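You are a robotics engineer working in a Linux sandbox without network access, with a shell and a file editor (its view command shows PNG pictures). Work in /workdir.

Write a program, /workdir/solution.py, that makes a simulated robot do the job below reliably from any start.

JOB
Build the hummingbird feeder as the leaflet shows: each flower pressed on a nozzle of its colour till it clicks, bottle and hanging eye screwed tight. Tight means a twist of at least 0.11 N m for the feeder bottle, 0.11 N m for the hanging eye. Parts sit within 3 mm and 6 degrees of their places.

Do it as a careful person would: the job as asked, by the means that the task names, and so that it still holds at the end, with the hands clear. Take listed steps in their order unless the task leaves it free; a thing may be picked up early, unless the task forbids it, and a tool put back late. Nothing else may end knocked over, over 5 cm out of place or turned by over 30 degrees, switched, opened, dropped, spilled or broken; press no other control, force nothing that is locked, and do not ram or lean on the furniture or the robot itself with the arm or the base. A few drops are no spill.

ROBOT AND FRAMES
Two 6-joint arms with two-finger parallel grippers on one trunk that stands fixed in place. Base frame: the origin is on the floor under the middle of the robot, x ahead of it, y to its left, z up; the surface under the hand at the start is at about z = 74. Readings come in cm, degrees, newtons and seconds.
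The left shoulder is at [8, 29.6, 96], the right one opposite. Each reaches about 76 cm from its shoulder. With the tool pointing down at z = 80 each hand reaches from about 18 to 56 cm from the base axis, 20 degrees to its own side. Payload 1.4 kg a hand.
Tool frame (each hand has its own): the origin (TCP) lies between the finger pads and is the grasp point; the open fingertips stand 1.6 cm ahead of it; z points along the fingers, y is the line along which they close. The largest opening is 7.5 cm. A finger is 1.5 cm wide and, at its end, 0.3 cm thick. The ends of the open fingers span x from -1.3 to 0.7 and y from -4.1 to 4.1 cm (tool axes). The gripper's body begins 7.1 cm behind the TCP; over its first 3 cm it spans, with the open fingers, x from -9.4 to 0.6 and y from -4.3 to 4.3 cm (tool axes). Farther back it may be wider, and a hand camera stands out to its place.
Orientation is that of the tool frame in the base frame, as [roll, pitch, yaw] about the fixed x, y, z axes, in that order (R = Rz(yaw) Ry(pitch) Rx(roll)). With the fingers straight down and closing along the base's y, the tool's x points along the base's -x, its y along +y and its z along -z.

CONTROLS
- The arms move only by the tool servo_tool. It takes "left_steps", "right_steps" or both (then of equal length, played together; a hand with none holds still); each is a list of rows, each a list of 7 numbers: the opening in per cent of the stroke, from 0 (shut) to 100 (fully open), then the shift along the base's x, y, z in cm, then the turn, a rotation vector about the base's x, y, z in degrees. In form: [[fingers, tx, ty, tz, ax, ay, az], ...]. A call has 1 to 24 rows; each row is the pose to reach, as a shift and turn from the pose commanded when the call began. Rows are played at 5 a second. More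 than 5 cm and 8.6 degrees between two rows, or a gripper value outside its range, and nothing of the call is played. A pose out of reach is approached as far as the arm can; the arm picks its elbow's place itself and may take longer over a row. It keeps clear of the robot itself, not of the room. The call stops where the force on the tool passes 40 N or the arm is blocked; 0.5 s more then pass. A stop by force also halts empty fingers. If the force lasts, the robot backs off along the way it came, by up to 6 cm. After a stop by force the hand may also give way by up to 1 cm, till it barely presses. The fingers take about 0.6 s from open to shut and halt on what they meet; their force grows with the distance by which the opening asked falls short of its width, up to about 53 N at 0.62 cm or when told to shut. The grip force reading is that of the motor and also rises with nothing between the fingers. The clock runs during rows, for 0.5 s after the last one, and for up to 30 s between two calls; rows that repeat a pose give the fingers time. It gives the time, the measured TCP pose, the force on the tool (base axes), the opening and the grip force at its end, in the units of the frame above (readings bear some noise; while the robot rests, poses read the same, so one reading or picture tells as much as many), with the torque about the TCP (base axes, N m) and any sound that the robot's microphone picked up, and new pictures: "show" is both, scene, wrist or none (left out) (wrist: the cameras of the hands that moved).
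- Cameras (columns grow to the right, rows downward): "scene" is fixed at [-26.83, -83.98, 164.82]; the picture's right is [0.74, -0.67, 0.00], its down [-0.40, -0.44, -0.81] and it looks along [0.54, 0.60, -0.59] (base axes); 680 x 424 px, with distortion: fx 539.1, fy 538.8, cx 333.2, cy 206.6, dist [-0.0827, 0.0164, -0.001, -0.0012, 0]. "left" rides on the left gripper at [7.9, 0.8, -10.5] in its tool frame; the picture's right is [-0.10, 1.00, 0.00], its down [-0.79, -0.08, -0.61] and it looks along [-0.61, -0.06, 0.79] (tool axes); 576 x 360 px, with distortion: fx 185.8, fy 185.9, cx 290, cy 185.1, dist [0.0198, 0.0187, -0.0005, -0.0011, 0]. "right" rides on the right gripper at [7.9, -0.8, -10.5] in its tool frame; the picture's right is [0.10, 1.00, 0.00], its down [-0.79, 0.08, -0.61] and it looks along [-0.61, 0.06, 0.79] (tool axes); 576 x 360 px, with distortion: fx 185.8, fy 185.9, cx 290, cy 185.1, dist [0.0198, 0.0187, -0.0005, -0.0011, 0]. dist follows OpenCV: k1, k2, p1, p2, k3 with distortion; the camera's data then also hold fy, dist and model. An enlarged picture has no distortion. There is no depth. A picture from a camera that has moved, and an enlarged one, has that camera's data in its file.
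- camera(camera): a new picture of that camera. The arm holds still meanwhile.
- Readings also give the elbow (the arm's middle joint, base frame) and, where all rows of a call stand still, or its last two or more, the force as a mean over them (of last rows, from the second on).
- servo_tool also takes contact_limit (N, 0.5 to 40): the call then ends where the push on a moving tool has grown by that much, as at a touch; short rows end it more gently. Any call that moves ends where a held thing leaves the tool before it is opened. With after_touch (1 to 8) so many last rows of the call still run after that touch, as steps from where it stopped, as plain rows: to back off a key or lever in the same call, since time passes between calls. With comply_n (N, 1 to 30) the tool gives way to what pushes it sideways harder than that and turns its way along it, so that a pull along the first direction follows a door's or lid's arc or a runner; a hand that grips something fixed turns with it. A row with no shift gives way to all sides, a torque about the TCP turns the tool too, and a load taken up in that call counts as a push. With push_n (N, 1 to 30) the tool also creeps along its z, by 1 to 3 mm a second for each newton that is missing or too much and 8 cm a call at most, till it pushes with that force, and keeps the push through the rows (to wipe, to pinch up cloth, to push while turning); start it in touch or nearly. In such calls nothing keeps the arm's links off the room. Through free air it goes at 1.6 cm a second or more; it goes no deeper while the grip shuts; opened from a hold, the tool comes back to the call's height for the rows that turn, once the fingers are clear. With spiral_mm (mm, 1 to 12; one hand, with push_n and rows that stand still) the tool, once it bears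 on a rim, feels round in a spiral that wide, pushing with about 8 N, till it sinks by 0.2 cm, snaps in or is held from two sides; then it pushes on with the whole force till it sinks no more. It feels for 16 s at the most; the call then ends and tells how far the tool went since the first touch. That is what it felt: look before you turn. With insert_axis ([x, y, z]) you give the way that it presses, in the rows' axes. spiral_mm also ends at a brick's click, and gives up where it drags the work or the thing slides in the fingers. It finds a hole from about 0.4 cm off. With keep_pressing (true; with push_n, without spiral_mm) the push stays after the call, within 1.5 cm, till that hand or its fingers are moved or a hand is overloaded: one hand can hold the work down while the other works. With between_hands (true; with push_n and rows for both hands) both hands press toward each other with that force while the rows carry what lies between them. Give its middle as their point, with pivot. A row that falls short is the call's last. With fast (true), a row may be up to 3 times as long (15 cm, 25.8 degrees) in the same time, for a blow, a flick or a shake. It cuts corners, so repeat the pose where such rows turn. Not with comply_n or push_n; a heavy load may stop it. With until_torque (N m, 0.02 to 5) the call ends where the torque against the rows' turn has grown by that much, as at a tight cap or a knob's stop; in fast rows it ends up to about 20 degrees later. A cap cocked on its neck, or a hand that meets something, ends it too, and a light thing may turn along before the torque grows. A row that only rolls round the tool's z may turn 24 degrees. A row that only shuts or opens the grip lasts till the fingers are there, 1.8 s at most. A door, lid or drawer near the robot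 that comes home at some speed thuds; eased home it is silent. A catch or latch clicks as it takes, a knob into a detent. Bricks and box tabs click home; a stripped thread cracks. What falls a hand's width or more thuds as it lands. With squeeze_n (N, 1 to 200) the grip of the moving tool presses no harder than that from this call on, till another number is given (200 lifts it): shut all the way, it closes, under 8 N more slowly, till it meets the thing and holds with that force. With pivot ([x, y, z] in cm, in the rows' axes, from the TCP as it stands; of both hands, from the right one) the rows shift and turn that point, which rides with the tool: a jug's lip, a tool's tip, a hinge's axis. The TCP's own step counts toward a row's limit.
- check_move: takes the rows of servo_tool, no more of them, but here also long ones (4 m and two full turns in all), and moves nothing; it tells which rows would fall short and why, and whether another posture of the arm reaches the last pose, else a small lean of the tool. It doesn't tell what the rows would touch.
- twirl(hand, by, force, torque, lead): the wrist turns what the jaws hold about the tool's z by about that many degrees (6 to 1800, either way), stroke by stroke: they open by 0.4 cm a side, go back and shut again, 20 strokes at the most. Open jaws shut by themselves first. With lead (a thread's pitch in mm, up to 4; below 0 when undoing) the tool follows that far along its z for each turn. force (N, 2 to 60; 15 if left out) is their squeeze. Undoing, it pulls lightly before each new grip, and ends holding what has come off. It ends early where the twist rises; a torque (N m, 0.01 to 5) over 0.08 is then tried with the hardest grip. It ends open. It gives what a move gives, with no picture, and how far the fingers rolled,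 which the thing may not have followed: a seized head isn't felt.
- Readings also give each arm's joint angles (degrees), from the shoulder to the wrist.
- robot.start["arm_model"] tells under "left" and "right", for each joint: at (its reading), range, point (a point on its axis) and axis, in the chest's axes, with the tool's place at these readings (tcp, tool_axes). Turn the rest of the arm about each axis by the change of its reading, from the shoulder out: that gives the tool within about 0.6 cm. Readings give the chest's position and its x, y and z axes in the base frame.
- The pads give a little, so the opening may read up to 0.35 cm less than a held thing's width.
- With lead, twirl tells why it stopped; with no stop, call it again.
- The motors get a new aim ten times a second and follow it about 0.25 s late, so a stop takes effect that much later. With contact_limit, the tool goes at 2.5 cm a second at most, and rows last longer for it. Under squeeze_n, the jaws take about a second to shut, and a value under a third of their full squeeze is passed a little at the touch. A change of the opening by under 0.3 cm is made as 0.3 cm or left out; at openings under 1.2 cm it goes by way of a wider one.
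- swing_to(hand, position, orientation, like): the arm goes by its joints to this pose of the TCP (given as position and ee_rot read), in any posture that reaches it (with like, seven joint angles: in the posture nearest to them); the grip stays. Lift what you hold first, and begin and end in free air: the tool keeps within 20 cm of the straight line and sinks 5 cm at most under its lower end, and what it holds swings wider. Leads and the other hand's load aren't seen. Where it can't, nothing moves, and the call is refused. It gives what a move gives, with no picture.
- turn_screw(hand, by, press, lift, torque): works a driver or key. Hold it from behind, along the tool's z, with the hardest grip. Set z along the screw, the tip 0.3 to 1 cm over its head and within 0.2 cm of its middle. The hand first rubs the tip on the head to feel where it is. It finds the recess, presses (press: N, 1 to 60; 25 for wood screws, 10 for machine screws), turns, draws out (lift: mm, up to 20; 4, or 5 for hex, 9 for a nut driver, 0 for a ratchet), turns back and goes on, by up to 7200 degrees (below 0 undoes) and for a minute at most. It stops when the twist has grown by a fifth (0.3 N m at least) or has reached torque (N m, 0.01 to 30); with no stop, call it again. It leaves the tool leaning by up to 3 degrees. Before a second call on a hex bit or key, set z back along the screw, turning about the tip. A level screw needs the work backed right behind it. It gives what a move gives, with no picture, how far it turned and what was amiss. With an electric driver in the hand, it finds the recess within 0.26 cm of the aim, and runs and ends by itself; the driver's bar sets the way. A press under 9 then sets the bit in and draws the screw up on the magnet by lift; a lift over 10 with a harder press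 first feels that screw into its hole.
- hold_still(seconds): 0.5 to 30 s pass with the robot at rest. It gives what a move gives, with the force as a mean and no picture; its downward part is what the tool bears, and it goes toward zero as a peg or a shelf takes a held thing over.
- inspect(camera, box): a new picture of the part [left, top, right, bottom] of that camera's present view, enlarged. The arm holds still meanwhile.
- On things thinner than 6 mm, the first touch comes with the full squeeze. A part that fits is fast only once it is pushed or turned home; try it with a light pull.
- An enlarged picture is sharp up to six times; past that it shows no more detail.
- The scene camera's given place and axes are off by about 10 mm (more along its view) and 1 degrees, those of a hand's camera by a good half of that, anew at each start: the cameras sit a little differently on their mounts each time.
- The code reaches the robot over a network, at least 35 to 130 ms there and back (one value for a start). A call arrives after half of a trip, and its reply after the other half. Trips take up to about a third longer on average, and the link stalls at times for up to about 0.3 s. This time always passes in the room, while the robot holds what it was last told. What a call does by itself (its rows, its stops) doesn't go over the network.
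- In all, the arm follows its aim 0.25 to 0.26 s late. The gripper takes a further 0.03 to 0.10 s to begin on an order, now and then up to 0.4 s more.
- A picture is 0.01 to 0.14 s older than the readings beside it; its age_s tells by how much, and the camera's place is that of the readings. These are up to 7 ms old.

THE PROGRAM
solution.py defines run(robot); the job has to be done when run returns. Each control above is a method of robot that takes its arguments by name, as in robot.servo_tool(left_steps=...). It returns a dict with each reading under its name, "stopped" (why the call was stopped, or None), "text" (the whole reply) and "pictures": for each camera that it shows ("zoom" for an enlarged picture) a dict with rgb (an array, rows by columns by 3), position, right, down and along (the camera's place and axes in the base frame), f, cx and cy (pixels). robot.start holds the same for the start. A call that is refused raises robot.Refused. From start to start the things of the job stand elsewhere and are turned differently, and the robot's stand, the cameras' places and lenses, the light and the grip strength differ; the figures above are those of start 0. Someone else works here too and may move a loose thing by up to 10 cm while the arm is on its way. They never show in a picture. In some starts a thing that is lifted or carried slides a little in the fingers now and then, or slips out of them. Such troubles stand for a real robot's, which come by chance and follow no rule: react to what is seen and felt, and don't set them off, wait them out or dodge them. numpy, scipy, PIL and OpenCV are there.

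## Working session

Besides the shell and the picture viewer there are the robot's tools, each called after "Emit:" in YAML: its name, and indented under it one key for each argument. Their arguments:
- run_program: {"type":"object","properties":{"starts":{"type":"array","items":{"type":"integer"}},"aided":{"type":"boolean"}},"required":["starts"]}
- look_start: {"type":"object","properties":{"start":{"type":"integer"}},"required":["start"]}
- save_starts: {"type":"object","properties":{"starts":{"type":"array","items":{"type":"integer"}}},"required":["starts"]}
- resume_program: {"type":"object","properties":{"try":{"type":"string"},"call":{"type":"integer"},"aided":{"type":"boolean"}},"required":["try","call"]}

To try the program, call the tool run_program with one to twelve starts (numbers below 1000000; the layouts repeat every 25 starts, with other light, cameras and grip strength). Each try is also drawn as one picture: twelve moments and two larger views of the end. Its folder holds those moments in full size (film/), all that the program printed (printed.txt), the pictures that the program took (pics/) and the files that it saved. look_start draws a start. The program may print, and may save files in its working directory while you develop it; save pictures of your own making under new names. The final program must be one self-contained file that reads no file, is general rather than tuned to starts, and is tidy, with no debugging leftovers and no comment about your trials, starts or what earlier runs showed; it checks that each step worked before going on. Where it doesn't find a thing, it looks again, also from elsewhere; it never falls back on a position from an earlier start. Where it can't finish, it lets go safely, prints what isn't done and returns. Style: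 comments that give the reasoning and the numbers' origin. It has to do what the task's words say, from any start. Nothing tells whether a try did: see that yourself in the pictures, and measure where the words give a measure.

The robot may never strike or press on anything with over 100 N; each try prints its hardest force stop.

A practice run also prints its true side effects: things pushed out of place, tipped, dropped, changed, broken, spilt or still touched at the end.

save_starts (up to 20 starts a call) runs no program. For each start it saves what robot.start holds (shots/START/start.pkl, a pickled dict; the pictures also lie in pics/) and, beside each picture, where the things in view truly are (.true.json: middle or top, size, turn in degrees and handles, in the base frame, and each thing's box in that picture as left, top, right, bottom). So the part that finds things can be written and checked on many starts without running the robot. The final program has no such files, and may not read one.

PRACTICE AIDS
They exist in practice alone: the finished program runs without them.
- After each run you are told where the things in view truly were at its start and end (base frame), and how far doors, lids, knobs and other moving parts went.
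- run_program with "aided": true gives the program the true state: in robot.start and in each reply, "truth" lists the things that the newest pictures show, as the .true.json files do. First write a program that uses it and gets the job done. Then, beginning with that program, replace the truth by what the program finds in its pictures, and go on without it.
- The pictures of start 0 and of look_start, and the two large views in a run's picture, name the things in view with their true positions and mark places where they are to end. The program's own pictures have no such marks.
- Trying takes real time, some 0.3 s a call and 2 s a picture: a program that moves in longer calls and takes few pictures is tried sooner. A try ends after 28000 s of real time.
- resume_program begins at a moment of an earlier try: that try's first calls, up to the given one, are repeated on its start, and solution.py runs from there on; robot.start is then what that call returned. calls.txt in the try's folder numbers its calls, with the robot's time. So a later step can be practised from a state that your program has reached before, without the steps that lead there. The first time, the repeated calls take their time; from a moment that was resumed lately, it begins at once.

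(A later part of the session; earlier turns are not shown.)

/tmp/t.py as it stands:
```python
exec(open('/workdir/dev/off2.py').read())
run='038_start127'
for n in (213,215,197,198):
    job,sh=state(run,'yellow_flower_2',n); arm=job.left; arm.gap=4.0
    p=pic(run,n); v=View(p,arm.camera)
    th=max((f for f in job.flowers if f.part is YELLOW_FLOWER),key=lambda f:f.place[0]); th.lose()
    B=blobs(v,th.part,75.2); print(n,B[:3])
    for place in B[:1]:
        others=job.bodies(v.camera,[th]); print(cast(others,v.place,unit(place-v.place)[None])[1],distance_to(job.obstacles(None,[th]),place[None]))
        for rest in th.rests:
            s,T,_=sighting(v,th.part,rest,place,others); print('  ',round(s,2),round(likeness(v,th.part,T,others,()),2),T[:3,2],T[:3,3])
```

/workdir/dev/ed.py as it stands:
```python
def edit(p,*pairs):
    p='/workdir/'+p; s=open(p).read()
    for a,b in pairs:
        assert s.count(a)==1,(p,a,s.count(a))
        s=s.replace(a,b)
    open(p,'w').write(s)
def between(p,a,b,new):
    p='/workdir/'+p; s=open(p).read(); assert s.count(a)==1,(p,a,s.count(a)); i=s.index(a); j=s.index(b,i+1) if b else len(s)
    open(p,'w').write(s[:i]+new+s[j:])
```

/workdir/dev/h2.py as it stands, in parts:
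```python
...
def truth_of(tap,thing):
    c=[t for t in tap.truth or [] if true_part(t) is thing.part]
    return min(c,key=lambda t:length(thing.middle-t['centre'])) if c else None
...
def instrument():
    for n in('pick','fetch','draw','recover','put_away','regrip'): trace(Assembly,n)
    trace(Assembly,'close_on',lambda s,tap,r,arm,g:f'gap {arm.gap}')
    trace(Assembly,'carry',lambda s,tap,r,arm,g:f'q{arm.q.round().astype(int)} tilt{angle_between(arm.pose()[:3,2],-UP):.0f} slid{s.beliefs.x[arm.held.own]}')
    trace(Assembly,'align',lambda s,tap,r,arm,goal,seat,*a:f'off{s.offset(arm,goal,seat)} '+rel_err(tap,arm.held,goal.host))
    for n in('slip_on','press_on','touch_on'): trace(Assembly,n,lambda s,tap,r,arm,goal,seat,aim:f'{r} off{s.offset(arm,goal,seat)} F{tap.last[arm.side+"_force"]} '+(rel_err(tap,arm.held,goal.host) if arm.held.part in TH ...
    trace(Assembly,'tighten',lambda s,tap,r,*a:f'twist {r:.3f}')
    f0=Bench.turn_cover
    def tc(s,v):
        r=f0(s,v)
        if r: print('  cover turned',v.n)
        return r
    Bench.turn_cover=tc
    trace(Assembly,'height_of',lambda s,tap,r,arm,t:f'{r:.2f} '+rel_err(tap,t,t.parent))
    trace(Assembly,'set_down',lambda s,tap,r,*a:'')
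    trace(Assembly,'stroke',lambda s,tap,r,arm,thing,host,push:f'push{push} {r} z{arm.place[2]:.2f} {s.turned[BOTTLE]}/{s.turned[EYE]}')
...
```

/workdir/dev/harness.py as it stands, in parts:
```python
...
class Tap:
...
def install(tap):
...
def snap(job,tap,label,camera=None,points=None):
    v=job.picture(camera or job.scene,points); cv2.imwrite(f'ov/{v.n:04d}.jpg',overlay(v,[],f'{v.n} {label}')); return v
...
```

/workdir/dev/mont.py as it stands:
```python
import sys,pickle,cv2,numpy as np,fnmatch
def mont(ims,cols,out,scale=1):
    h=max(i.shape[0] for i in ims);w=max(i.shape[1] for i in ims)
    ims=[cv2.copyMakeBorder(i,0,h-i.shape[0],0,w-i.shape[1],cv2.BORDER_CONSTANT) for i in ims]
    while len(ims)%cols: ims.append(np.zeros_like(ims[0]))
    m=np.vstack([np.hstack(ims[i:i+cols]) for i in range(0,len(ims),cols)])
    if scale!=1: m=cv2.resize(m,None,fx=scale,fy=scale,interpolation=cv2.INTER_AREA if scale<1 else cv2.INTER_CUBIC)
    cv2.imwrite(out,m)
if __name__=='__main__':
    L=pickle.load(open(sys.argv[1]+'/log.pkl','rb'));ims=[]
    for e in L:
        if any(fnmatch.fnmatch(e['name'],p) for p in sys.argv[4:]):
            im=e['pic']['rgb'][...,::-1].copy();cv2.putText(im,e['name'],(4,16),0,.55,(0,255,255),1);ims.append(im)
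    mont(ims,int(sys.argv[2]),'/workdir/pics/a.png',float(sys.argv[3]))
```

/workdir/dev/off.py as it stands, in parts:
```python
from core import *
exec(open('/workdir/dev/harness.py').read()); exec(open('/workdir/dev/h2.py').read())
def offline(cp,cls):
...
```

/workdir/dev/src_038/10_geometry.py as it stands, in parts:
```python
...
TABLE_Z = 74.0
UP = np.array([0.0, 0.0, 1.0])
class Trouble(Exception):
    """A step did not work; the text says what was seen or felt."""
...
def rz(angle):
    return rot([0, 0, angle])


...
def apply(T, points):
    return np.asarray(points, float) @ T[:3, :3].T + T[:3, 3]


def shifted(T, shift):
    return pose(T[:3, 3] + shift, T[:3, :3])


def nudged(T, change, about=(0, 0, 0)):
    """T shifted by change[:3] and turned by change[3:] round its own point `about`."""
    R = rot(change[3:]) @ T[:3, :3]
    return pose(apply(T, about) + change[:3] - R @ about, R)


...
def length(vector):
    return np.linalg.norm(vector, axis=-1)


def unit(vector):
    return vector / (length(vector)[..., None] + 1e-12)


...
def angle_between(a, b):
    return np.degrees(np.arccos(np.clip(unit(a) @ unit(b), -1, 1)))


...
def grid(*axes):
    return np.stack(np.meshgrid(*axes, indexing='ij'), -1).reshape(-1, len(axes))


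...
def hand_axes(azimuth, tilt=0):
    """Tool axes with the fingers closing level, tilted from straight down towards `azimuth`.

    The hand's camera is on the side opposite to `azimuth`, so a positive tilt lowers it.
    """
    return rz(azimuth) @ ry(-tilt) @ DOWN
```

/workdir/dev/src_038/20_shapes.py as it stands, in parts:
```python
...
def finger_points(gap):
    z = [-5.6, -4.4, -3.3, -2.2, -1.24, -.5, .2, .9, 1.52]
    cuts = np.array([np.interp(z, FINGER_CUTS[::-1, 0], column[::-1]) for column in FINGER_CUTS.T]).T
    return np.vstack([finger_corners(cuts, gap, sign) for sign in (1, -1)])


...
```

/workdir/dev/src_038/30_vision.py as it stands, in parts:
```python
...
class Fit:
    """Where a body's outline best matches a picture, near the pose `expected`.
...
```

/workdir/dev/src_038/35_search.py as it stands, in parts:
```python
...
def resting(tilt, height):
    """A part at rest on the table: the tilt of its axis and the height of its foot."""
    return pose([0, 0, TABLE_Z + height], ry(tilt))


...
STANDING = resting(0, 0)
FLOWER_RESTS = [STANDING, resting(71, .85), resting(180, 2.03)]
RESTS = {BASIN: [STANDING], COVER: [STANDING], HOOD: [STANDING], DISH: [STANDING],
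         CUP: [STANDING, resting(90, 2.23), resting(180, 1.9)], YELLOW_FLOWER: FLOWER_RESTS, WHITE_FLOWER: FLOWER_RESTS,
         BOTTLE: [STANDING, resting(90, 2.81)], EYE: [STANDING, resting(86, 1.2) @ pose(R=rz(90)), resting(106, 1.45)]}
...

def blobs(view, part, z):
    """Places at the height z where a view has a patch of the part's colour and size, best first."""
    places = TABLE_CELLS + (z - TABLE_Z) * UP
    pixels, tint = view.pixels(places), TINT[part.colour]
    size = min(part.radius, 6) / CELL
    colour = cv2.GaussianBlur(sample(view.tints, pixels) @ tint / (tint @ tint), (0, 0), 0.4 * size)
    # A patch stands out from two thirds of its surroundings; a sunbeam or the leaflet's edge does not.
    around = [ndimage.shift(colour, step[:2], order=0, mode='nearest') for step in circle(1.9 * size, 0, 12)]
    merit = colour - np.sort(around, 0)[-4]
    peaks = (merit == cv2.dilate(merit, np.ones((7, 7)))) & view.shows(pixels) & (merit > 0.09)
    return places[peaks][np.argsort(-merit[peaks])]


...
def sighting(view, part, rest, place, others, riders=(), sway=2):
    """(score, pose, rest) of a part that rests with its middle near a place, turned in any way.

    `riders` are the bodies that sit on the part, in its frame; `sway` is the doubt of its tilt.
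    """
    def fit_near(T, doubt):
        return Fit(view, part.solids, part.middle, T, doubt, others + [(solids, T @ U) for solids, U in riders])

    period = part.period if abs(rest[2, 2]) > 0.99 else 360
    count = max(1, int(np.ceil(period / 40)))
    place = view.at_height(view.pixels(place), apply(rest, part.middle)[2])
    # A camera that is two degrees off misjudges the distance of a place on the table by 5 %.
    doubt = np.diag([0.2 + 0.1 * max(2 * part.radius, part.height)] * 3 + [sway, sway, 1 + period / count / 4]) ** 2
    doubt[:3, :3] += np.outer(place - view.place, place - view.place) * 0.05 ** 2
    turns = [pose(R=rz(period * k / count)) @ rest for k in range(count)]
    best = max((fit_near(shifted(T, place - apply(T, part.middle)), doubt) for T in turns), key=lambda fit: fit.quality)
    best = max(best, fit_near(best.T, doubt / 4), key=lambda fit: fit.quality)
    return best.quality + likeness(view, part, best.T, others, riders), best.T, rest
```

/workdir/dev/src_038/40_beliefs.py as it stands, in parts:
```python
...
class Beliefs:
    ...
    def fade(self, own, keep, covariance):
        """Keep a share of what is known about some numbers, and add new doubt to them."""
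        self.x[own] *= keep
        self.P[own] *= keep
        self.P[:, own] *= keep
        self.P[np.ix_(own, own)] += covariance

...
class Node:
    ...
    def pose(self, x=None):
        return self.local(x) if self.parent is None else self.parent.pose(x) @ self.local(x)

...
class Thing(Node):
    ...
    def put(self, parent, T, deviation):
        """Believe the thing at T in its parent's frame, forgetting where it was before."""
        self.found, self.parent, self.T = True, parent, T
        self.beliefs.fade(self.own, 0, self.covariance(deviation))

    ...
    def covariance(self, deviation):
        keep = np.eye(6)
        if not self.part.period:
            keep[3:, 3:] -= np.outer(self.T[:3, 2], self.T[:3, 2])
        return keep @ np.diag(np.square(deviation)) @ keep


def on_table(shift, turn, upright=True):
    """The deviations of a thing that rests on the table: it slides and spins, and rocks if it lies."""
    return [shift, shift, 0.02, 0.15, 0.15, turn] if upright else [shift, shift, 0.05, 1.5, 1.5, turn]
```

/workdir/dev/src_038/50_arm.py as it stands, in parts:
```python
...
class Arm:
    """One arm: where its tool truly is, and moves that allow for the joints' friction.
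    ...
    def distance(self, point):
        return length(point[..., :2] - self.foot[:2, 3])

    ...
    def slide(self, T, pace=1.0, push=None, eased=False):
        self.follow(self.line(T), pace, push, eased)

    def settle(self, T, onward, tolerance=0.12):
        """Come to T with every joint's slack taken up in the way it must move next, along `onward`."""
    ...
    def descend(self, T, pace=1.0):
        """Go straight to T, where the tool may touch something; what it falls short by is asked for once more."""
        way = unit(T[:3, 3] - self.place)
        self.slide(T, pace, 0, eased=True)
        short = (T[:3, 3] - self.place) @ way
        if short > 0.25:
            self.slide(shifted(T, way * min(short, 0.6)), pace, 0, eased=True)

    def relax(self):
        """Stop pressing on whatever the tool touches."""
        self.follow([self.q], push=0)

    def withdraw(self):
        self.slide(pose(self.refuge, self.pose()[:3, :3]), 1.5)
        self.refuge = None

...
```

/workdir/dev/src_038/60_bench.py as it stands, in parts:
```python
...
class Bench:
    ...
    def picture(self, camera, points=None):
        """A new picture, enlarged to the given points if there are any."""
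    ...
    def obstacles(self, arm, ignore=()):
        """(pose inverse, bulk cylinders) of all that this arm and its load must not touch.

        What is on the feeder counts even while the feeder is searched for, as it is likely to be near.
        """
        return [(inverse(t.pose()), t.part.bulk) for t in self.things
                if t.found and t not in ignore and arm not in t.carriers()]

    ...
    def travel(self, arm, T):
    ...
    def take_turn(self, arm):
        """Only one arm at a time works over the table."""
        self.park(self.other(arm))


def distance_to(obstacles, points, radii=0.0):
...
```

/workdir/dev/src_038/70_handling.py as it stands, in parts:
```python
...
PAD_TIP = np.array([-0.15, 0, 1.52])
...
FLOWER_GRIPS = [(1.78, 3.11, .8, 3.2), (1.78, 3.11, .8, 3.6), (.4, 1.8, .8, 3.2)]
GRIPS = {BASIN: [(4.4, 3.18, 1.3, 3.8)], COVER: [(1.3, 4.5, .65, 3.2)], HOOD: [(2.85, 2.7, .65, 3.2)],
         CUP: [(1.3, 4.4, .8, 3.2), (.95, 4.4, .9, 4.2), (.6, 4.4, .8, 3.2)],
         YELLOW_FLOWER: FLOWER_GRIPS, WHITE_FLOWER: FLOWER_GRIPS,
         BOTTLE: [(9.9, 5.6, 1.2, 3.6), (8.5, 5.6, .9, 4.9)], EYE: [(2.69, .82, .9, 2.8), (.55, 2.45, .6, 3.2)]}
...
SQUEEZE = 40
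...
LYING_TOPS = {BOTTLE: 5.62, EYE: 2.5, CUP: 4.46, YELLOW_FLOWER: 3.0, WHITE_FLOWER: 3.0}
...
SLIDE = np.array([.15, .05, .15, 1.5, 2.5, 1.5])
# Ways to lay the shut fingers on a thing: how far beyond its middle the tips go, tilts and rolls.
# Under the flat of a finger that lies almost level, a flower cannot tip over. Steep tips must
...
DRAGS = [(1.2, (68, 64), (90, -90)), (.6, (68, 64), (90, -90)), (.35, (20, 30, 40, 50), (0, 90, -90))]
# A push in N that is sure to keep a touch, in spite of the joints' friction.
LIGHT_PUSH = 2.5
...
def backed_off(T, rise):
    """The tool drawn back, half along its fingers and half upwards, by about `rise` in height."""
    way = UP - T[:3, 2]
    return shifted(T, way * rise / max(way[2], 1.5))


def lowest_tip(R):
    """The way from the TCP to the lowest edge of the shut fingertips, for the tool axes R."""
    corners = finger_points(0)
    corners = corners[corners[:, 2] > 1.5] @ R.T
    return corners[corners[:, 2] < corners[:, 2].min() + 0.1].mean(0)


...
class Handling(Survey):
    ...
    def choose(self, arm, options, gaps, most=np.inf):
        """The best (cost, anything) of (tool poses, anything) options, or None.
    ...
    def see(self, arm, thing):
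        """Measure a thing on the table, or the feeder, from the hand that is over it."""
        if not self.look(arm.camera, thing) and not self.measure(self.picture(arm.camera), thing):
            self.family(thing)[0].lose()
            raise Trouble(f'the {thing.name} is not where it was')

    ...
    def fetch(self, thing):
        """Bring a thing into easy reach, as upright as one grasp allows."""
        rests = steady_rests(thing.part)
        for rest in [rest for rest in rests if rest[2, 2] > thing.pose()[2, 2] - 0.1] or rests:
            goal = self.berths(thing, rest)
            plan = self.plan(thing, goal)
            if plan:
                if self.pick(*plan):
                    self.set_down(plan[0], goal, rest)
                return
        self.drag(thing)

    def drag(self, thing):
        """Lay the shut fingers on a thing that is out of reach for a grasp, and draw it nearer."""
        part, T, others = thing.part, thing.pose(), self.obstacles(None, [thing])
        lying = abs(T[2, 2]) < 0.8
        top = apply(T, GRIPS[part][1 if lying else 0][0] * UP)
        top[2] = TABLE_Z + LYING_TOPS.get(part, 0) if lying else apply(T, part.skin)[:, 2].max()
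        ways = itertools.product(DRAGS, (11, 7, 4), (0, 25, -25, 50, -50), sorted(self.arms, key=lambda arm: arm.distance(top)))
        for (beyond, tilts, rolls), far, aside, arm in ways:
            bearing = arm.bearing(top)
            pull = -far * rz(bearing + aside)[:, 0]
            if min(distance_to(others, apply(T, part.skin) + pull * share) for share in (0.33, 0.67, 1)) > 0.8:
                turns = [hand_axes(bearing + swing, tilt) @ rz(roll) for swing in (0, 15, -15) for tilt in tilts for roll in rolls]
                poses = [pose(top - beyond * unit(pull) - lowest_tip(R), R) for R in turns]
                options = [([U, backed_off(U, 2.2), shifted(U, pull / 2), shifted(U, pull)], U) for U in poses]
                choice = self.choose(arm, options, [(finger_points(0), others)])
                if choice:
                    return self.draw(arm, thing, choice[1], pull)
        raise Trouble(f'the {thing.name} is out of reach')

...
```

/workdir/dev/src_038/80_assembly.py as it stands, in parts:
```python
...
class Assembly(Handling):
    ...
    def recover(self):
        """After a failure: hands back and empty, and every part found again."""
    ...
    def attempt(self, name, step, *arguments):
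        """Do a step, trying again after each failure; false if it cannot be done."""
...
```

```bash
cd /workdir; cat > /tmp/e.py <<'EOF'
import sys; sys.path.insert(0,'/workdir/dev')
from ed import *
between('src/70_handling.py',"# Ways to lay the shut fingers","# A push in N that is sure",'''# Tilts and rolls for a thing that is too far off for a grasp. The arm reaches furthest with the hand
# almost level, and then the hand has to lie on its side to keep the camera off the table.
LEVEL_HAND, STEEP_HAND = ((67, 64, 60), (90, -90)), ((20, 30, 40, 50), (0, 90, -90))
# A petal is pinched with the tips this far from the flower's axis, so that the lower one just meets
# its tube, and from an opening that leaves that finger 6 mm from both petal and table.
PETAL_PINCH, PETAL_OPENING = 0.65, 1.9
''')
between('src/70_handling.py',"    def drag(self, thing):",None,'''    def pulls(self, thing, tilts, rolls):
        """(arm, shift, tool axes to try) for the free ways on which a thing can be drawn to an arm, long ones first."""
        skin, others = apply(thing.pose(), thing.part.skin), self.obstacles(None, [thing])
        arms = sorted(self.arms, key=lambda arm: arm.distance(thing.middle))
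        for far, aside, arm in itertools.product((11, 7, 4), (0, 25, -25, 50, -50), arms):
            bearing = arm.bearing(thing.middle)
            pull = -far * rz(bearing + aside)[:, 0]
            if min(distance_to(others, skin + pull * share) for share in (0.33, 0.67, 1)) > 0.8:
                yield arm, pull, [hand_axes(bearing + swing, tilt) @ rz(roll)
                                  for swing in (0, 12, -12, 24, -24) for tilt in tilts for roll in rolls]

    def tug(self, thing):
        """Bring a standing flower nearer by the edge of a petal, as it tips over if it is drawn; false if there is no way."""
        petals, gaps = apply(thing.pose(), FLOWER_GRIPS[0][0] * UP), [(finger_points(PETAL_OPENING), self.obstacles(None, [thing]))]
        for arm, pull, turns in self.pulls(thing, *LEVEL_HAND):
            options = []
            for R in turns:
                T = pose(petals - PETAL_PINCH * unit(R[:, 2] * [1, 1, 0]) - R @ PAD_TIP, R)
                # The flower leans with the pads, which lowers its foot by 7 mm. It rights itself from up to 34 degrees.
                end = nudged(T, np.r_[pull + 0.6 * UP, unit(np.cross(R[:, 2], UP)) * (69 - angle_between(R[:, 2], -UP))], PAD_TIP)
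                options.append(([T, shifted(T, -2.2 * R[:, 2]), shifted(T, pull / 2 + UP), shifted(end, -2.2 * R[:, 2]), end], (T, end)))
            choice = self.choose(arm, options, gaps)
            if choice:
                self.pinch(arm, thing, *choice[1])
                return True
        return False

    def pinch(self, arm, thing, T, end):
        self.take_turn(arm)
        arm.opening, back, planned = PETAL_OPENING, -2.2 * T[:3, 2], thing.middle
        self.travel(arm, shifted(T, back + 2.5 * UP))
        for _ in range(2):
            self.see(arm, thing)
            moved = thing.middle - planned
            if length(moved) > 2.5:
                raise Trouble(f'the {thing.name} is not where its pinch was planned')
            arm.settle(shifted(T, moved + back), -back, 0.2)
        arm.refuge = arm.place
        arm.descend(shifted(T, moved), 0.5)
        arm.grip(0, squeeze_n=SQUEEZE)
        start = arm.place
        try:
            arm.slide(shifted(T, moved + 1.6 * UP), push=0)
            arm.slide(shifted(end, moved + UP), 1.5)
            arm.descend(shifted(end, moved), 0.4)
        finally:
            thing.put(None, shifted(thing.pose(), (arm.place - start) * [1, 1, 0]), on_table(0.7, 10))
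            arm.refuge = arm.place - 2.5 * arm.pose()[:3, 2]
        arm.grip(PETAL_OPENING + 0.5)
        arm.withdraw()
        self.see(arm, thing)

    def drag(self, thing):
        """Lay the shut fingers on a thing and draw it nearer; false if there is no way."""
        part, T = thing.part, thing.pose()
        lying = abs(T[2, 2]) < 0.8
        top = apply(T, GRIPS[part][1 if lying else 0][0] * UP)
        top[2] = TABLE_Z + LYING_TOPS.get(part, 0) if lying else apply(T, part.skin)[:, 2].max()
        for arm, pull, turns in itertools.chain(self.pulls(thing, *LEVEL_HAND), self.pulls(thing, *STEEP_HAND)):
            # The tips press a little beyond the middle, or the friction on the table tips the thing towards the hand.
            poses = [pose(top - 0.5 * unit(pull) - lowest_tip(R), R) for R in turns]
            options = [([U, backed_off(U, 2.2), shifted(U, pull / 2), shifted(U, pull)], U) for U in poses]
            choice = self.choose(arm, options, [(finger_points(0), self.obstacles(None, [thing]))])
            if choice:
                self.draw(arm, thing, choice[1], pull)
                return True
        return False

    def draw(self, arm, thing, T, pull):
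        self.take_turn(arm)
        offset, arm.opening = T[:3, 3] - thing.middle, 2.5
        self.travel(arm, backed_off(T, 3))
        self.see(arm, thing)
        arm.opening = 0
        arm.settle(pose(thing.middle + offset + 1.5 * UP, T[:3, :3]), -UP, 0.3)
        arm.refuge = arm.place + UP
        arm.descend(pose(thing.middle + offset - 0.2 * UP, T[:3, :3]), 0.4)
        start = arm.pose()
        arm.slide(start, 0.5, LIGHT_PUSH)
        arm.slide(shifted(start, pull), 0.8, LIGHT_PUSH)
        moved = shifted(thing.pose(), (arm.place - start[:3, 3]) * [1, 1, 0])
        thing.put(None, moved, on_table(1, 20, abs(moved[2, 2]) > 0.8))
        arm.refuge = arm.place + 3.5 * UP
        arm.relax()
        arm.withdraw()
        arm.grip(2.5)
        self.see(arm, thing)
''')
edit('src/70_handling.py',("""                return
        self.drag(thing)
""","""                return
        standing_flower = thing in self.flowers and thing.pose()[2, 2] > 0.8
        if not (standing_flower and self.tug(thing)) and not self.drag(thing):
            raise Trouble(f'the {thing.name} is out of reach')
"""))
# lying flowers roll
edit('src/35_search.py',("resting(71, .85)","resting(68, .83)"),
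("""    turns = [pose(R=rz(period * k / count)) @ rest for k in range(count)]
    best = max((fit_near(shifted(T, place - apply(T, part.middle)), doubt) for T in turns), key=lambda fit: fit.quality)
""","""    turns = [pose(R=rz(period * k / count)) @ rest for k in range(count)]
    best = max((fit_near(shifted(T, place - apply(T, part.middle)), doubt) for T in turns), key=lambda fit: fit.quality)
"""),
("""        return Fit(view, part.solids, part.middle, T, doubt, others + [(solids, T @ U) for solids, U in riders])
""","""        return Fit(view, part.solids, part.middle, T, doubt + rolling(part, T), others + [(solids, T @ U) for solids, U in riders])
"""),
("def blobs(view, part, z):",'''def rolling(part, T):
    """The covariance of a part's turn about its axis: a lying flower stays on one petal, on two or in between."""
    axis = np.r_[0, 0, 0, T[:3, 2]]
    return np.outer(axis, axis) * 18 ** 2 * (RESTS[part] is FLOWER_RESTS and abs(T[2, 2]) < 0.8)


def blobs(view, part, z):'''))
edit('src/40_beliefs.py',("        self.beliefs.fade(self.own, 0, self.covariance(deviation))","        self.beliefs.fade(self.own, 0, self.covariance(deviation) + rolling(self.part, T) * (parent is None))"),
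("[shift, shift, 0.05, 1.5, 1.5, turn]","[shift, shift, 0.05, 2, 2, turn]"))
edit('dev/h2.py',("'pick','fetch','draw',","'pick','fetch','draw','pinch',"))
EOF
python3 /tmp/e.py; cat > dev/n2.py <<'EOF'
def fl(tap,thing):
    t=truth_of(tap,thing); return f"{t['centre']} t{t['tilt']} y{t['yaw']}"
def experiment(robot):
    tap=Tap(robot); install(tap); instrument(); VERBOSE[0]=False; TRACE[0]=False
    job=Assembly(tap); job.attempt('survey',job.survey)
    g0=Arm.grip; cur=[None]
    def grip(s,*a,**k):
        if cur[0]:
            box=s.place+grid([-5,5],[-5,5],[-2,2]); snap(job,tap,'pre',s.camera,s.place+grid([-2,3],[-2,2],[-2,2])); print('   pre',s.place+s.pose()[:3,:3]@PAD_TIP-cur[0].middle,fl(tap,cur[0]))
        g0(s,*a,**k)
        if cur[0]: snap(job,tap,'post',s.camera,s.place+grid([-2,3],[-2,2],[-2,2])); print('   post',s.gap,fl(tap,cur[0]))
    Arm.grip=grip
    for rnd in range(1):
      for thing in sorted(job.flowers,key=lambda t:-min(a.distance(t.place) for a in job.arms)):
        d=min(a.distance(thing.place) for a in job.arms)
        if not thing.found or abs(thing.pose()[2,2])<.9 or d<55: continue
        try:
            job.picture(job.scene); cur[0]=thing; print(f'T d{d:.0f} before',fl(tap,thing)); print('T',job.tug(thing),fl(tap,thing))
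        except Trouble as t:
            print('T trouble',t,fl(tap,thing)); cur[0]=None
            try: job.recover()
            except Trouble as t: print('T recover',t)
        cur[0]=None
EOF
dev/mk n2.py; OMP_NUM_THREADS=1 python3 /tmp/t.py
```

```text
213 [[69.6  8.4 75.2]
 [77.6 -9.6 75.2]]
[0] 2.6204404305716884
   1.1 0.86 [ 0.01 -0.01  1.  ] [69.49  8.26 73.  ]
   1.73 0.95 [-0.75  0.56  0.36] [70.41  7.73 74.44]
   1.1 0.87 [ 0.01 -0.01 -1.  ] [69.53  8.18 75.8 ]
215 [[ 69.6   8.4  75.2]
 [ 73.2 -36.4  75.2]
 [ 72.8 -34.8  75.2]]
[0] 2.6204404305716884
   1.29 0.91 [-0.02  0.01  1.  ] [68.92  9.05 73.86]
   1.85 0.94 [-0.79  0.51  0.34] [70.44  7.86 74.48]
   1.29 0.88 [ 0.   -0.01 -1.  ] [69.53  8.26 75.87]
197 [[69.2  8.4 75.2]
 [81.6 10.8 75.2]
 [76.8 44.8 75.2]]
[0] 2.3150440832040493
   0.36 0.0 [-0.01  0.01  1.  ] [69.73  8.33 72.71]
   1.75 0.95 [-0.82  0.45  0.35] [70.28  7.51 74.17]
   1.14 0.76 [-0.02  0.02 -1.  ] [70.64  8.6  76.07]
198 [[69.2  8.4 75.2]
 [81.6 10.8 75.2]]
[0] 2.3150440832040493
   0.36 0.0 [-0.01  0.01  1.  ] [69.64  8.31 72.78]
   1.83 0.95 [-0.81  0.47  0.35] [70.25  7.48 74.18]
   0.34 0.0 [ 0.01  0.   -1.  ] [69.24  8.05 75.88]
```

Emit:
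run_program:
  starts: [150,152,157,177]
  aided: true

```text
start 150: the program ran to its end; ended at 92 s after 52 calls; force stops 0; side effects: none; picture: runs/040_start150/film.png
truly, at the start (base frame, cm): feeder basin middle [38.7, 4.9, 76.7], turned 156.0 degrees; feeder cover middle [63.2, 15.6, 74.9], turned -13.0 degrees; rain hood middle [45.3, -20.0, 75.7], turned -130.0 degrees; ant cup middle [36.1, -39.9, 75.0], turned -93.0 degrees; yellow feeder flower middle [45.0, 56.8, 75.0], turned -57.0 degrees; white feeder flower middle [45.2, 45.6, 75.0], turned -168.0 degrees; yellow feeder flower middle [38.5, 47.5, 75.0], turned 39.0 degrees; white feeder flower middle [44.2, 38.9, 75.0], turned -29.0 degrees; yellow feeder flower middle [58.6, 44.0, 75.0], turned 159.0 degrees; white feeder flower middle [76.9, 33.6, 75.0], turned -88.0 degrees; feeder bottle middle [64.3, -22.4, 76.8], turned 136.0 degrees; hanging eye middle [59.1, -10.8, 74.9], turned -77.0 degrees
truly, at the end (base frame, cm): feeder basin middle [38.7, 4.9, 76.7], turned 156.0 degrees; feeder cover middle [63.2, 15.6, 74.9], turned -13.0 degrees; rain hood middle [45.3, -20.0, 75.7], turned -130.0 degrees; ant cup middle [36.1, -39.9, 75.0], turned -93.0 degrees; white feeder flower middle [44.2, 38.9, 75.0], turned -29.0 degrees; yellow feeder flower middle [58.6, 44.0, 75.0], turned 159.0 degrees; white feeder flower middle [77.8, 33.7, 75.0], turned -88.0 degrees; feeder bottle middle [64.3, -22.4, 76.8], turned 136.0 degrees; hanging eye middle [59.1, -10.8, 74.9], turned -77.0 degrees; corner post middle [40.3, -84.4, 80.3], turned 0.0 degrees
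   route [4.5 2.  2.  0. ] 0.1 (26, [[61, 31, 78], [62, 25, 80], [59, 17, 82], [52, 10, 85], [43, 7, 90], [34, 7, 97]])
stat {'route': [11.0, 1.0], 'servo_tool': [25.0, 88.0], 'inspect': [17.0, 30.0], 'fit': [409.0, 25.0], 'camera': [10.0, 13.0]} real 164

start 152: the program ran to its end; ended at 138 s after 82 calls; force stops 0; side effects: none; picture: runs/040_start152/film.png
truly, at the start (base frame, cm): feeder basin middle [43.0, -6.8, 76.7], turned 4.0 degrees; feeder cover middle [41.7, 10.9, 74.9], turned 177.0 degrees; rain hood middle [74.2, -31.1, 75.7], turned 179.0 degrees; ant cup middle [38.2, -21.2, 75.0], turned -99.0 degrees; yellow feeder flower middle [50.8, 22.6, 75.0], turned 18.0 degrees; white feeder flower middle [68.2, 5.8, 75.0], turned -26.0 degrees; yellow feeder flower middle [54.4, 28.5, 75.0], turned -79.0 degrees; white feeder flower middle [73.0, 27.0, 75.0], turned 163.0 degrees; yellow feeder flower middle [75.5, 4.5, 75.0], turned -94.0 degrees; white feeder flower middle [42.0, 30.0, 75.0], turned -72.0 degrees; feeder bottle middle [55.7, -24.4, 76.8], turned -29.0 degrees; hanging eye middle [58.9, -5.2, 74.9], turned 68.0 degrees; table football ball middle [55.7, -38.2, 76.3], turned 45.0 degrees; small wooden dish middle [55.7, -38.7, 75.4], turned -124.0 degrees
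truly, at the end (base frame, cm): feeder basin middle [43.0, -6.8, 76.7], turned 4.0 degrees; feeder cover middle [41.7, 10.9, 74.9], turned 177.0 degrees; rain hood middle [74.2, -31.1, 75.7], turned 179.0 degrees; yellow feeder flower middle [50.8, 22.6, 75.0], turned 18.0 degrees; white feeder flower middle [58.1, 10.1, 75.0], turned -26.0 degrees; yellow feeder flower middle [54.4, 28.5, 75.0], turned -79.0 degrees; white feeder flower middle [81.6, 29.1, 75.0], turned 159.0 degrees; yellow feeder flower middle [75.5, 4.5, 75.0], turned -94.0 degrees; white feeder flower middle [42.0, 30.0, 75.0], turned -72.0 degrees; feeder bottle middle [55.7, -24.4, 76.8], turned -29.0 degrees; hanging eye middle [58.9, -5.2, 74.9], turned 68.0 degrees; leaflet middle [90.2, 1.3, 87.3], turned -90.0 degrees
T True [58.1, 10.1, 75.0] t0 y-26.0
stat {'route': [14.0, 1.0], 'servo_tool': [45.0, 144.0], 'inspect': [24.0, 37.0], 'fit': [332.0, 23.0], 'camera': [13.0, 17.0]} real 229

start 157: the program ran to its end; ended at 107 s after 69 calls; force stops 0; side effects: none; picture: runs/040_start157/film.png
truly, at the start (base frame, cm): feeder basin middle [46.3, -11.7, 76.7], turned 175.0 degrees; feeder cover middle [39.0, 10.6, 74.9], turned -145.0 degrees; rain hood middle [68.1, -31.3, 75.7], turned 6.0 degrees; ant cup middle [52.1, -49.5, 75.0], turned 6.0 degrees; yellow feeder flower middle [58.2, 17.6, 75.0], turned 16.0 degrees; white feeder flower middle [53.0, 4.3, 75.0], turned -59.0 degrees; yellow feeder flower middle [66.0, -3.7, 75.0], turned 115.0 degrees; white feeder flower middle [50.4, 25.5, 75.0], turned 174.0 degrees; yellow feeder flower middle [71.7, 1.5, 75.0], turned 171.0 degrees; white feeder flower middle [49.1, 33.1, 75.0], turned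 -163.0 degrees; feeder bottle middle [45.6, -37.8, 76.8], turned -160.0 degrees; hanging eye middle [65.6, -20.0, 74.9], turned -110.0 degrees; folded yellow t-shirt middle [47.5, 77.5, 77.1], turned -89.0 degrees
truly, at the end (base frame, cm): feeder basin middle [46.3, -11.7, 76.7], turned 175.0 degrees; feeder cover middle [39.0, 10.6, 74.9], turned -145.0 degrees; rain hood middle [68.1, -31.3, 75.7], turned 6.0 degrees; ant cup middle [52.1, -49.5, 75.0], turned 6.0 degrees; yellow feeder flower middle [58.2, 17.6, 75.0], turned 16.0 degrees; white feeder flower middle [51.9, 6.2, 75.0], turned -53.0 degrees; yellow feeder flower middle [70.8, -8.1, 75.0], turned -66.0 degrees; white feeder flower middle [50.4, 25.5, 75.0], turned 174.0 degrees; yellow feeder flower middle [61.4, 6.0, 75.0], turned 171.0 degrees; white feeder flower middle [49.1, 33.1, 75.0], turned -163.0 degrees; feeder bottle middle [45.6, -37.8, 76.8], turned -160.0 degrees; hanging eye middle [65.6, -20.0, 74.9], turned -110.0 degrees; leaflet middle [88.2, -4.4, 87.3], turned -94.0 degrees
  [68] recover 
stat {'route': [11.0, 1.0], 'servo_tool': [35.0, 111.0], 'inspect': [24.0, 40.0], 'fit': [289.0, 19.0], 'camera': [10.0, 13.0]} real 191

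start 177: the program ran to its end; ended at 151 s after 91 calls; force stops 0; side effects: none; picture: runs/040_start177/film.png
truly, at the start (base frame, cm): feeder basin middle [43.0, -6.8, 76.7], turned 4.0 degrees; feeder cover middle [41.7, 10.9, 74.9], turned 177.0 degrees; rain hood middle [74.2, -31.1, 75.7], turned 179.0 degrees; ant cup middle [38.2, -21.2, 75.0], turned -99.0 degrees; yellow feeder flower middle [50.8, 22.6, 75.0], turned 18.0 degrees; white feeder flower middle [68.2, 5.8, 75.0], turned -26.0 degrees; yellow feeder flower middle [54.4, 28.5, 75.0], turned -79.0 degrees; white feeder flower middle [73.0, 27.0, 75.0], turned 163.0 degrees; yellow feeder flower middle [75.5, 4.5, 75.0], turned -94.0 degrees; white feeder flower middle [42.0, 30.0, 75.0], turned -72.0 degrees; feeder bottle middle [55.7, -24.4, 76.8], turned -29.0 degrees; table football ball middle [55.7, -38.2, 76.3], turned 45.0 degrees; small wooden dish middle [55.7, -38.7, 75.4], turned -124.0 degrees
truly, at the end (base frame, cm): feeder basin middle [43.0, -6.8, 76.7], turned 4.0 degrees; feeder cover middle [41.7, 10.9, 74.9], turned 177.0 degrees; rain hood middle [74.2, -31.1, 75.7], turned 179.0 degrees; ant cup middle [38.2, -21.2, 75.0], turned -99.0 degrees; yellow feeder flower middle [50.8, 22.6, 75.0], turned 18.0 degrees; white feeder flower middle [58.3, 9.9, 75.0], turned -28.0 degrees; yellow feeder flower middle [54.3, 28.4, 75.0], turned -76.0 degrees; white feeder flower middle [62.2, 27.4, 75.0], turned 164.0 degrees; yellow feeder flower middle [75.5, 4.5, 75.0], turned -94.0 degrees; white feeder flower middle [42.0, 30.0, 75.0], turned -72.0 degrees; feeder bottle middle [55.7, -24.4, 76.8], turned -29.0 degrees; hanging eye middle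 [58.9, -5.2, 74.9], turned 68.0 degrees; leaflet middle [90.2, 1.3, 87.3], turned -90.0 degrees
T True [58.3, 9.9, 75.0] t0 y-28.0
stat {'route': [14.0, 1.0], 'servo_tool': [49.0, 159.0], 'inspect': [31.0, 47.0], 'fit': [302.0, 17.0], 'camera': [11.0, 15.0]} real 246
```

```bash
cd /workdir; for s in 150 152 157 177; do echo == $s; grep -v "^   route\|^stat\|fetch\|recover" runs/040_start$s/log.txt | cut -c1-170; done; ls runs/040_start150/ov | tail -22 | tr '\n' ' '
```

```text
== 150
T d70 before [76.9, 33.6, 75.0] t0 y-88.0
  [30] pinch left white flower  
   pre [-0.68  0.07  0.8 ] [76.9, 33.6, 75.0] t0 y-88.0
   post 0.0 [77.8, 33.7, 75.0] t0 y-88.0
   pre [-0.54  0.02  1.15] [77.8, 33.7, 75.0] t0 y-88.0
   post 2.39 [77.8, 33.7, 75.0] t0 y-88.0
T trouble the white flower is not where it was [77.8, 33.7, 75.0] t0 y-88.0
== 152
T d72 before [75.5, 4.5, 75.0] t0 y-94.0
  [29] pinch right yellow flower  
   pre [-0.66 -0.22  0.63] [75.5, 4.5, 75.0] t0 y-94.0
   post 0.0 [75.5, 4.5, 75.0] t0 y-94.0
   pre [-0.5  -0.14  1.18] [75.5, 4.5, 75.0] t0 y-94.0
   post 2.39 [75.5, 4.5, 75.0] t0 y-94.0
T trouble the yellow flower is not where it was [75.5, 4.5, 75.0] t0 y-94.0
T d65 before [73.0, 27.0, 75.0] t0 y163.0
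  [57] pinch left white flower  
T trouble the white flower is not where it was [81.5, 29.1, 75.0] t0 y159.0
T d65 before [68.2, 5.8, 75.0] t0 y-26.0
  [64] pinch left white flower  
   pre [-0.62  0.15  0.65] [68.2, 5.8, 75.0] t0 y-26.0
   post 0.53 [68.4, 5.7, 75.2] t10 y-27.0
   pre [-0.43  0.11  1.13] [58.3, 10.0, 75.6] t2 y-27.0
   post 2.39 [58.1, 10.1, 75.0] t0 y-26.0
T True [58.1, 10.1, 75.0] t0 y-26.0
== 157
T d71 before [71.7, 1.5, 75.0] t0 y171.0
  [30] pinch left yellow flower  
   pre [-0.47  0.18  0.7 ] [71.7, 1.5, 75.0] t0 y171.0
   post 0.52 [71.9, 1.4, 75.2] t11 y171.0
   pre [-0.35  0.09  1.06] [61.9, 5.8, 75.7] t2 y171.0
   post 2.42 [61.9, 5.9, 75.3] t25 y171.0
T True [61.4, 6.0, 75.0] t0 y171.0
T d65 before [66.0, -3.7, 75.0] t0 y115.0
  [50] pinch left yellow flower  
   pre [-0.6   0.58  0.48] [66.0, -3.7, 75.0] t0 y115.0
   post 0.0 [70.8, -8.1, 75.0] t0 y-66.0
   pre [-0.37  0.44  1.12] [61.4, 6.0, 75.0] t0 y171.0
   post 2.4 [61.4, 6.0, 75.0] t0 y171.0
T trouble the yellow flower is not where it was [61.4, 6.0, 75.0] t0 y171.0
== 177
T d72 before [75.5, 4.5, 75.0] t0 y-94.0
  [30] pinch right yellow flower  
   pre [-0.48 -0.28  0.84] [75.5, 4.5, 75.0] t0 y-94.0
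   post 0.0 [75.5, 4.5, 75.0] t0 y-94.0
   pre [-0.42 -0.24  1.14] [75.5, 4.5, 75.0] t0 y-94.0
   post 2.39 [75.5, 4.5, 75.0] t0 y-94.0
T trouble the yellow flower is not where it was [75.5, 4.5, 75.0] t0 y-94.0
T d65 before [73.0, 27.0, 75.0] t0 y163.0
  [52] pinch left white flower  
   pre [-0.65  0.34  0.59] [73.0, 27.0, 75.0] t0 y163.0
   post 0.53 [73.2, 26.9, 75.1] t4 y163.0
   pre [-0.47  0.26  0.98] [62.3, 27.4, 75.6] t3 y163.0
   post 2.39 [62.2, 27.4, 75.0] t0 y164.0
T True [62.2, 27.4, 75.0] t0 y164.0
T d65 before [68.2, 5.8, 75.0] t0 y-26.0
  [74] pinch left white flower  
   pre [-0.61  0.13  0.78] [68.2, 5.8, 75.0] t0 y-26.0
   post 0.5 [68.4, 5.7, 75.1] t5 y-28.0
   pre [-0.51  0.1   1.07] [58.4, 9.8, 75.7] t3 y-28.0
   post 2.42 [58.3, 9.9, 75.0] t0 y-28.0
T True [58.3, 9.9, 75.0] t0 y-28.0
0006.jpg 0007.jpg 0008.jpg 0011.jpg 0013.jpg 0014.jpg 0016.jpg 0018.jpg 0022.jpg 0024.jpg 0025.jpg 0027.jpg 0029.jpg 0032.jpg 0034.jpg 0037.jpg 0039.jpg 0043.jpg 0045.jpg 0047.jpg 0048.jpg 0052.jpg 
```

```bash
cd /workdir; ls runs/040_start152/ov runs/040_start157/ov | tr '\n' ' '; python3 - <<'EOF'
import sys,cv2; sys.path.insert(0,'/workdir/dev')
from mont import mont
L=[('150',n) for n in (32,34,37,39)]+[('152',n) for n in (31,33,36,38)]+[('157',n) for n in (52,54,57,59)]
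ims=[]
for r,n in L:
    for k in (0,1,-1):
        im=cv2.imread(f'/workdir/runs/040_start{r}/ov/{n+k:04d}.jpg')
        if im is not None: ims.append(cv2.resize(im,(480,300))); break
mont(ims,4,'/workdir/pics/a.png')
EOF
```

```text
runs/040_start152/ov: 0003.jpg 0004.jpg 0005.jpg 0006.jpg 0007.jpg 0010.jpg 0012.jpg 0013.jpg 0015.jpg 0017.jpg 0021.jpg 0023.jpg 0024.jpg 0026.jpg 0028.jpg 0033.jpg 0038.jpg 0044.jpg 0046.jpg 0050.jpg 0052.jpg 0054.jpg 0055.jpg 0056.jpg 0061.jpg 0062.jpg 0063.jpg 0066.jpg 0068.jpg 0072.jpg 0074.jpg 0078.jpg 0080.jpg 0082.jpg  runs/040_start157/ov: 0003.jpg 0004.jpg 0005.jpg 0006.jpg 0007.jpg 0008.jpg 0011.jpg 0013.jpg 0014.jpg 0016.jpg 0018.jpg 0022.jpg 0024.jpg 0025.jpg 0027.jpg 0029.jpg 0033.jpg 0036.jpg 0039.jpg 0041.jpg 0045.jpg 0047.jpg 0049.jpg 0052.jpg 0054.jpg 0057.jpg 0059.jpg 0063.jpg 0065.jpg 0067.jpg 0068.jpg 0069.jpg [ WARN:0@0.013] global loadsave.cpp:275 findDecoder imread_('/workdir/runs/040_start152/ov/0031.jpg'): can't open/read file: check file path/integrity
[ WARN:0@0.014] global loadsave.cpp:275 findDecoder imread_('/workdir/runs/040_start152/ov/0032.jpg'): can't open/read file: check file path/integrity
[ WARN:0@0.014] global loadsave.cpp:275 findDecoder imread_('/workdir/runs/040_start152/ov/0030.jpg'): can't open/read file: check file path/integrity
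[ WARN:0@0.015] global loadsave.cpp:275 findDecoder imread_('/workdir/runs/040_start152/ov/0036.jpg'): can't open/read file: check file path/integrity
[ WARN:0@0.015] global loadsave.cpp:275 findDecoder imread_('/workdir/runs/040_start152/ov/0037.jpg'): can't open/read file: check file path/integrity
[ WARN:0@0.015] global loadsave.cpp:275 findDecoder imread_('/workdir/runs/040_start152/ov/0035.jpg'): can't open/read file: check file path/integrity
```

View /workdir/pics/a.png

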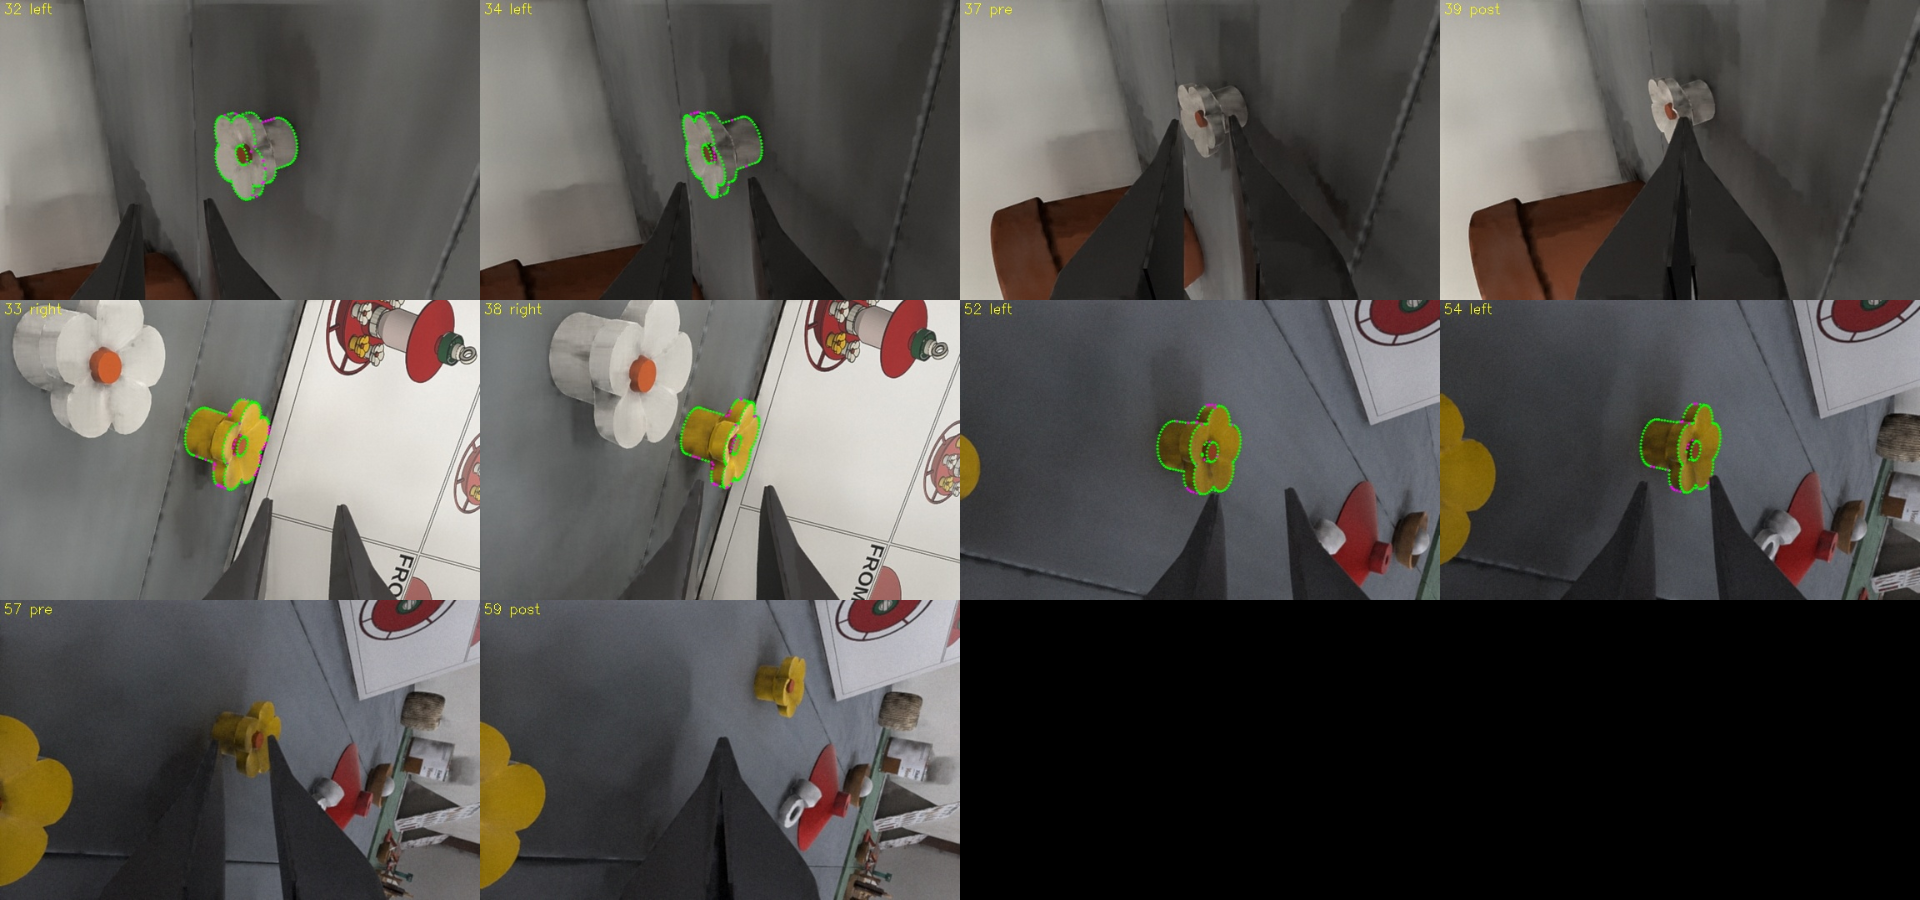

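```bash
cd /workdir; cat > dev/pm <<'EOF'
#!/usr/bin/env python3
# pm cols width run:call,call ...
import sys,cv2,glob; sys.path.insert(0,'/workdir/dev')
from mont import mont
cols,w=int(sys.argv[1]),int(sys.argv[2]); ims=[]
for a in sys.argv[3:]:
    r,ns=a.split(':'); d=sorted(glob.glob(f'/workdir/runs/{r}*'))[-1]
    for n in ns.split(','):
        f=glob.glob(f'{d}/ov/{int(n):04d}.jpg')
        if f: ims.append(cv2.resize(cv2.imread(f[0]),(w,int(w*.625)),interpolation=cv2.INTER_AREA))
        else: print('none',r,n)
mont(ims,cols,'/workdir/pics/a.png')
EOF
chmod +x dev/pm; ls runs/040_start177/ov | tr '\n' ' '; dev/pm 3 576 040_start152:44,46,72,74 040_start157:39,41,45,47,57
```

```text
0003.jpg 0004.jpg 0005.jpg 0006.jpg 0007.jpg 0008.jpg 0011.jpg 0013.jpg 0014.jpg 0016.jpg 0018.jpg 0022.jpg 0024.jpg 0025.jpg 0027.jpg 0029.jpg 0034.jpg 0036.jpg 0039.jpg 0041.jpg 0045.jpg 0047.jpg 0049.jpg 0050.jpg 0051.jpg 0056.jpg 0060.jpg 0063.jpg 0065.jpg 0069.jpg 0071.jpg 0073.jpg 0076.jpg 0078.jpg 0081.jpg 0083.jpg 0087.jpg 0089.jpg 0091.jpg 
```

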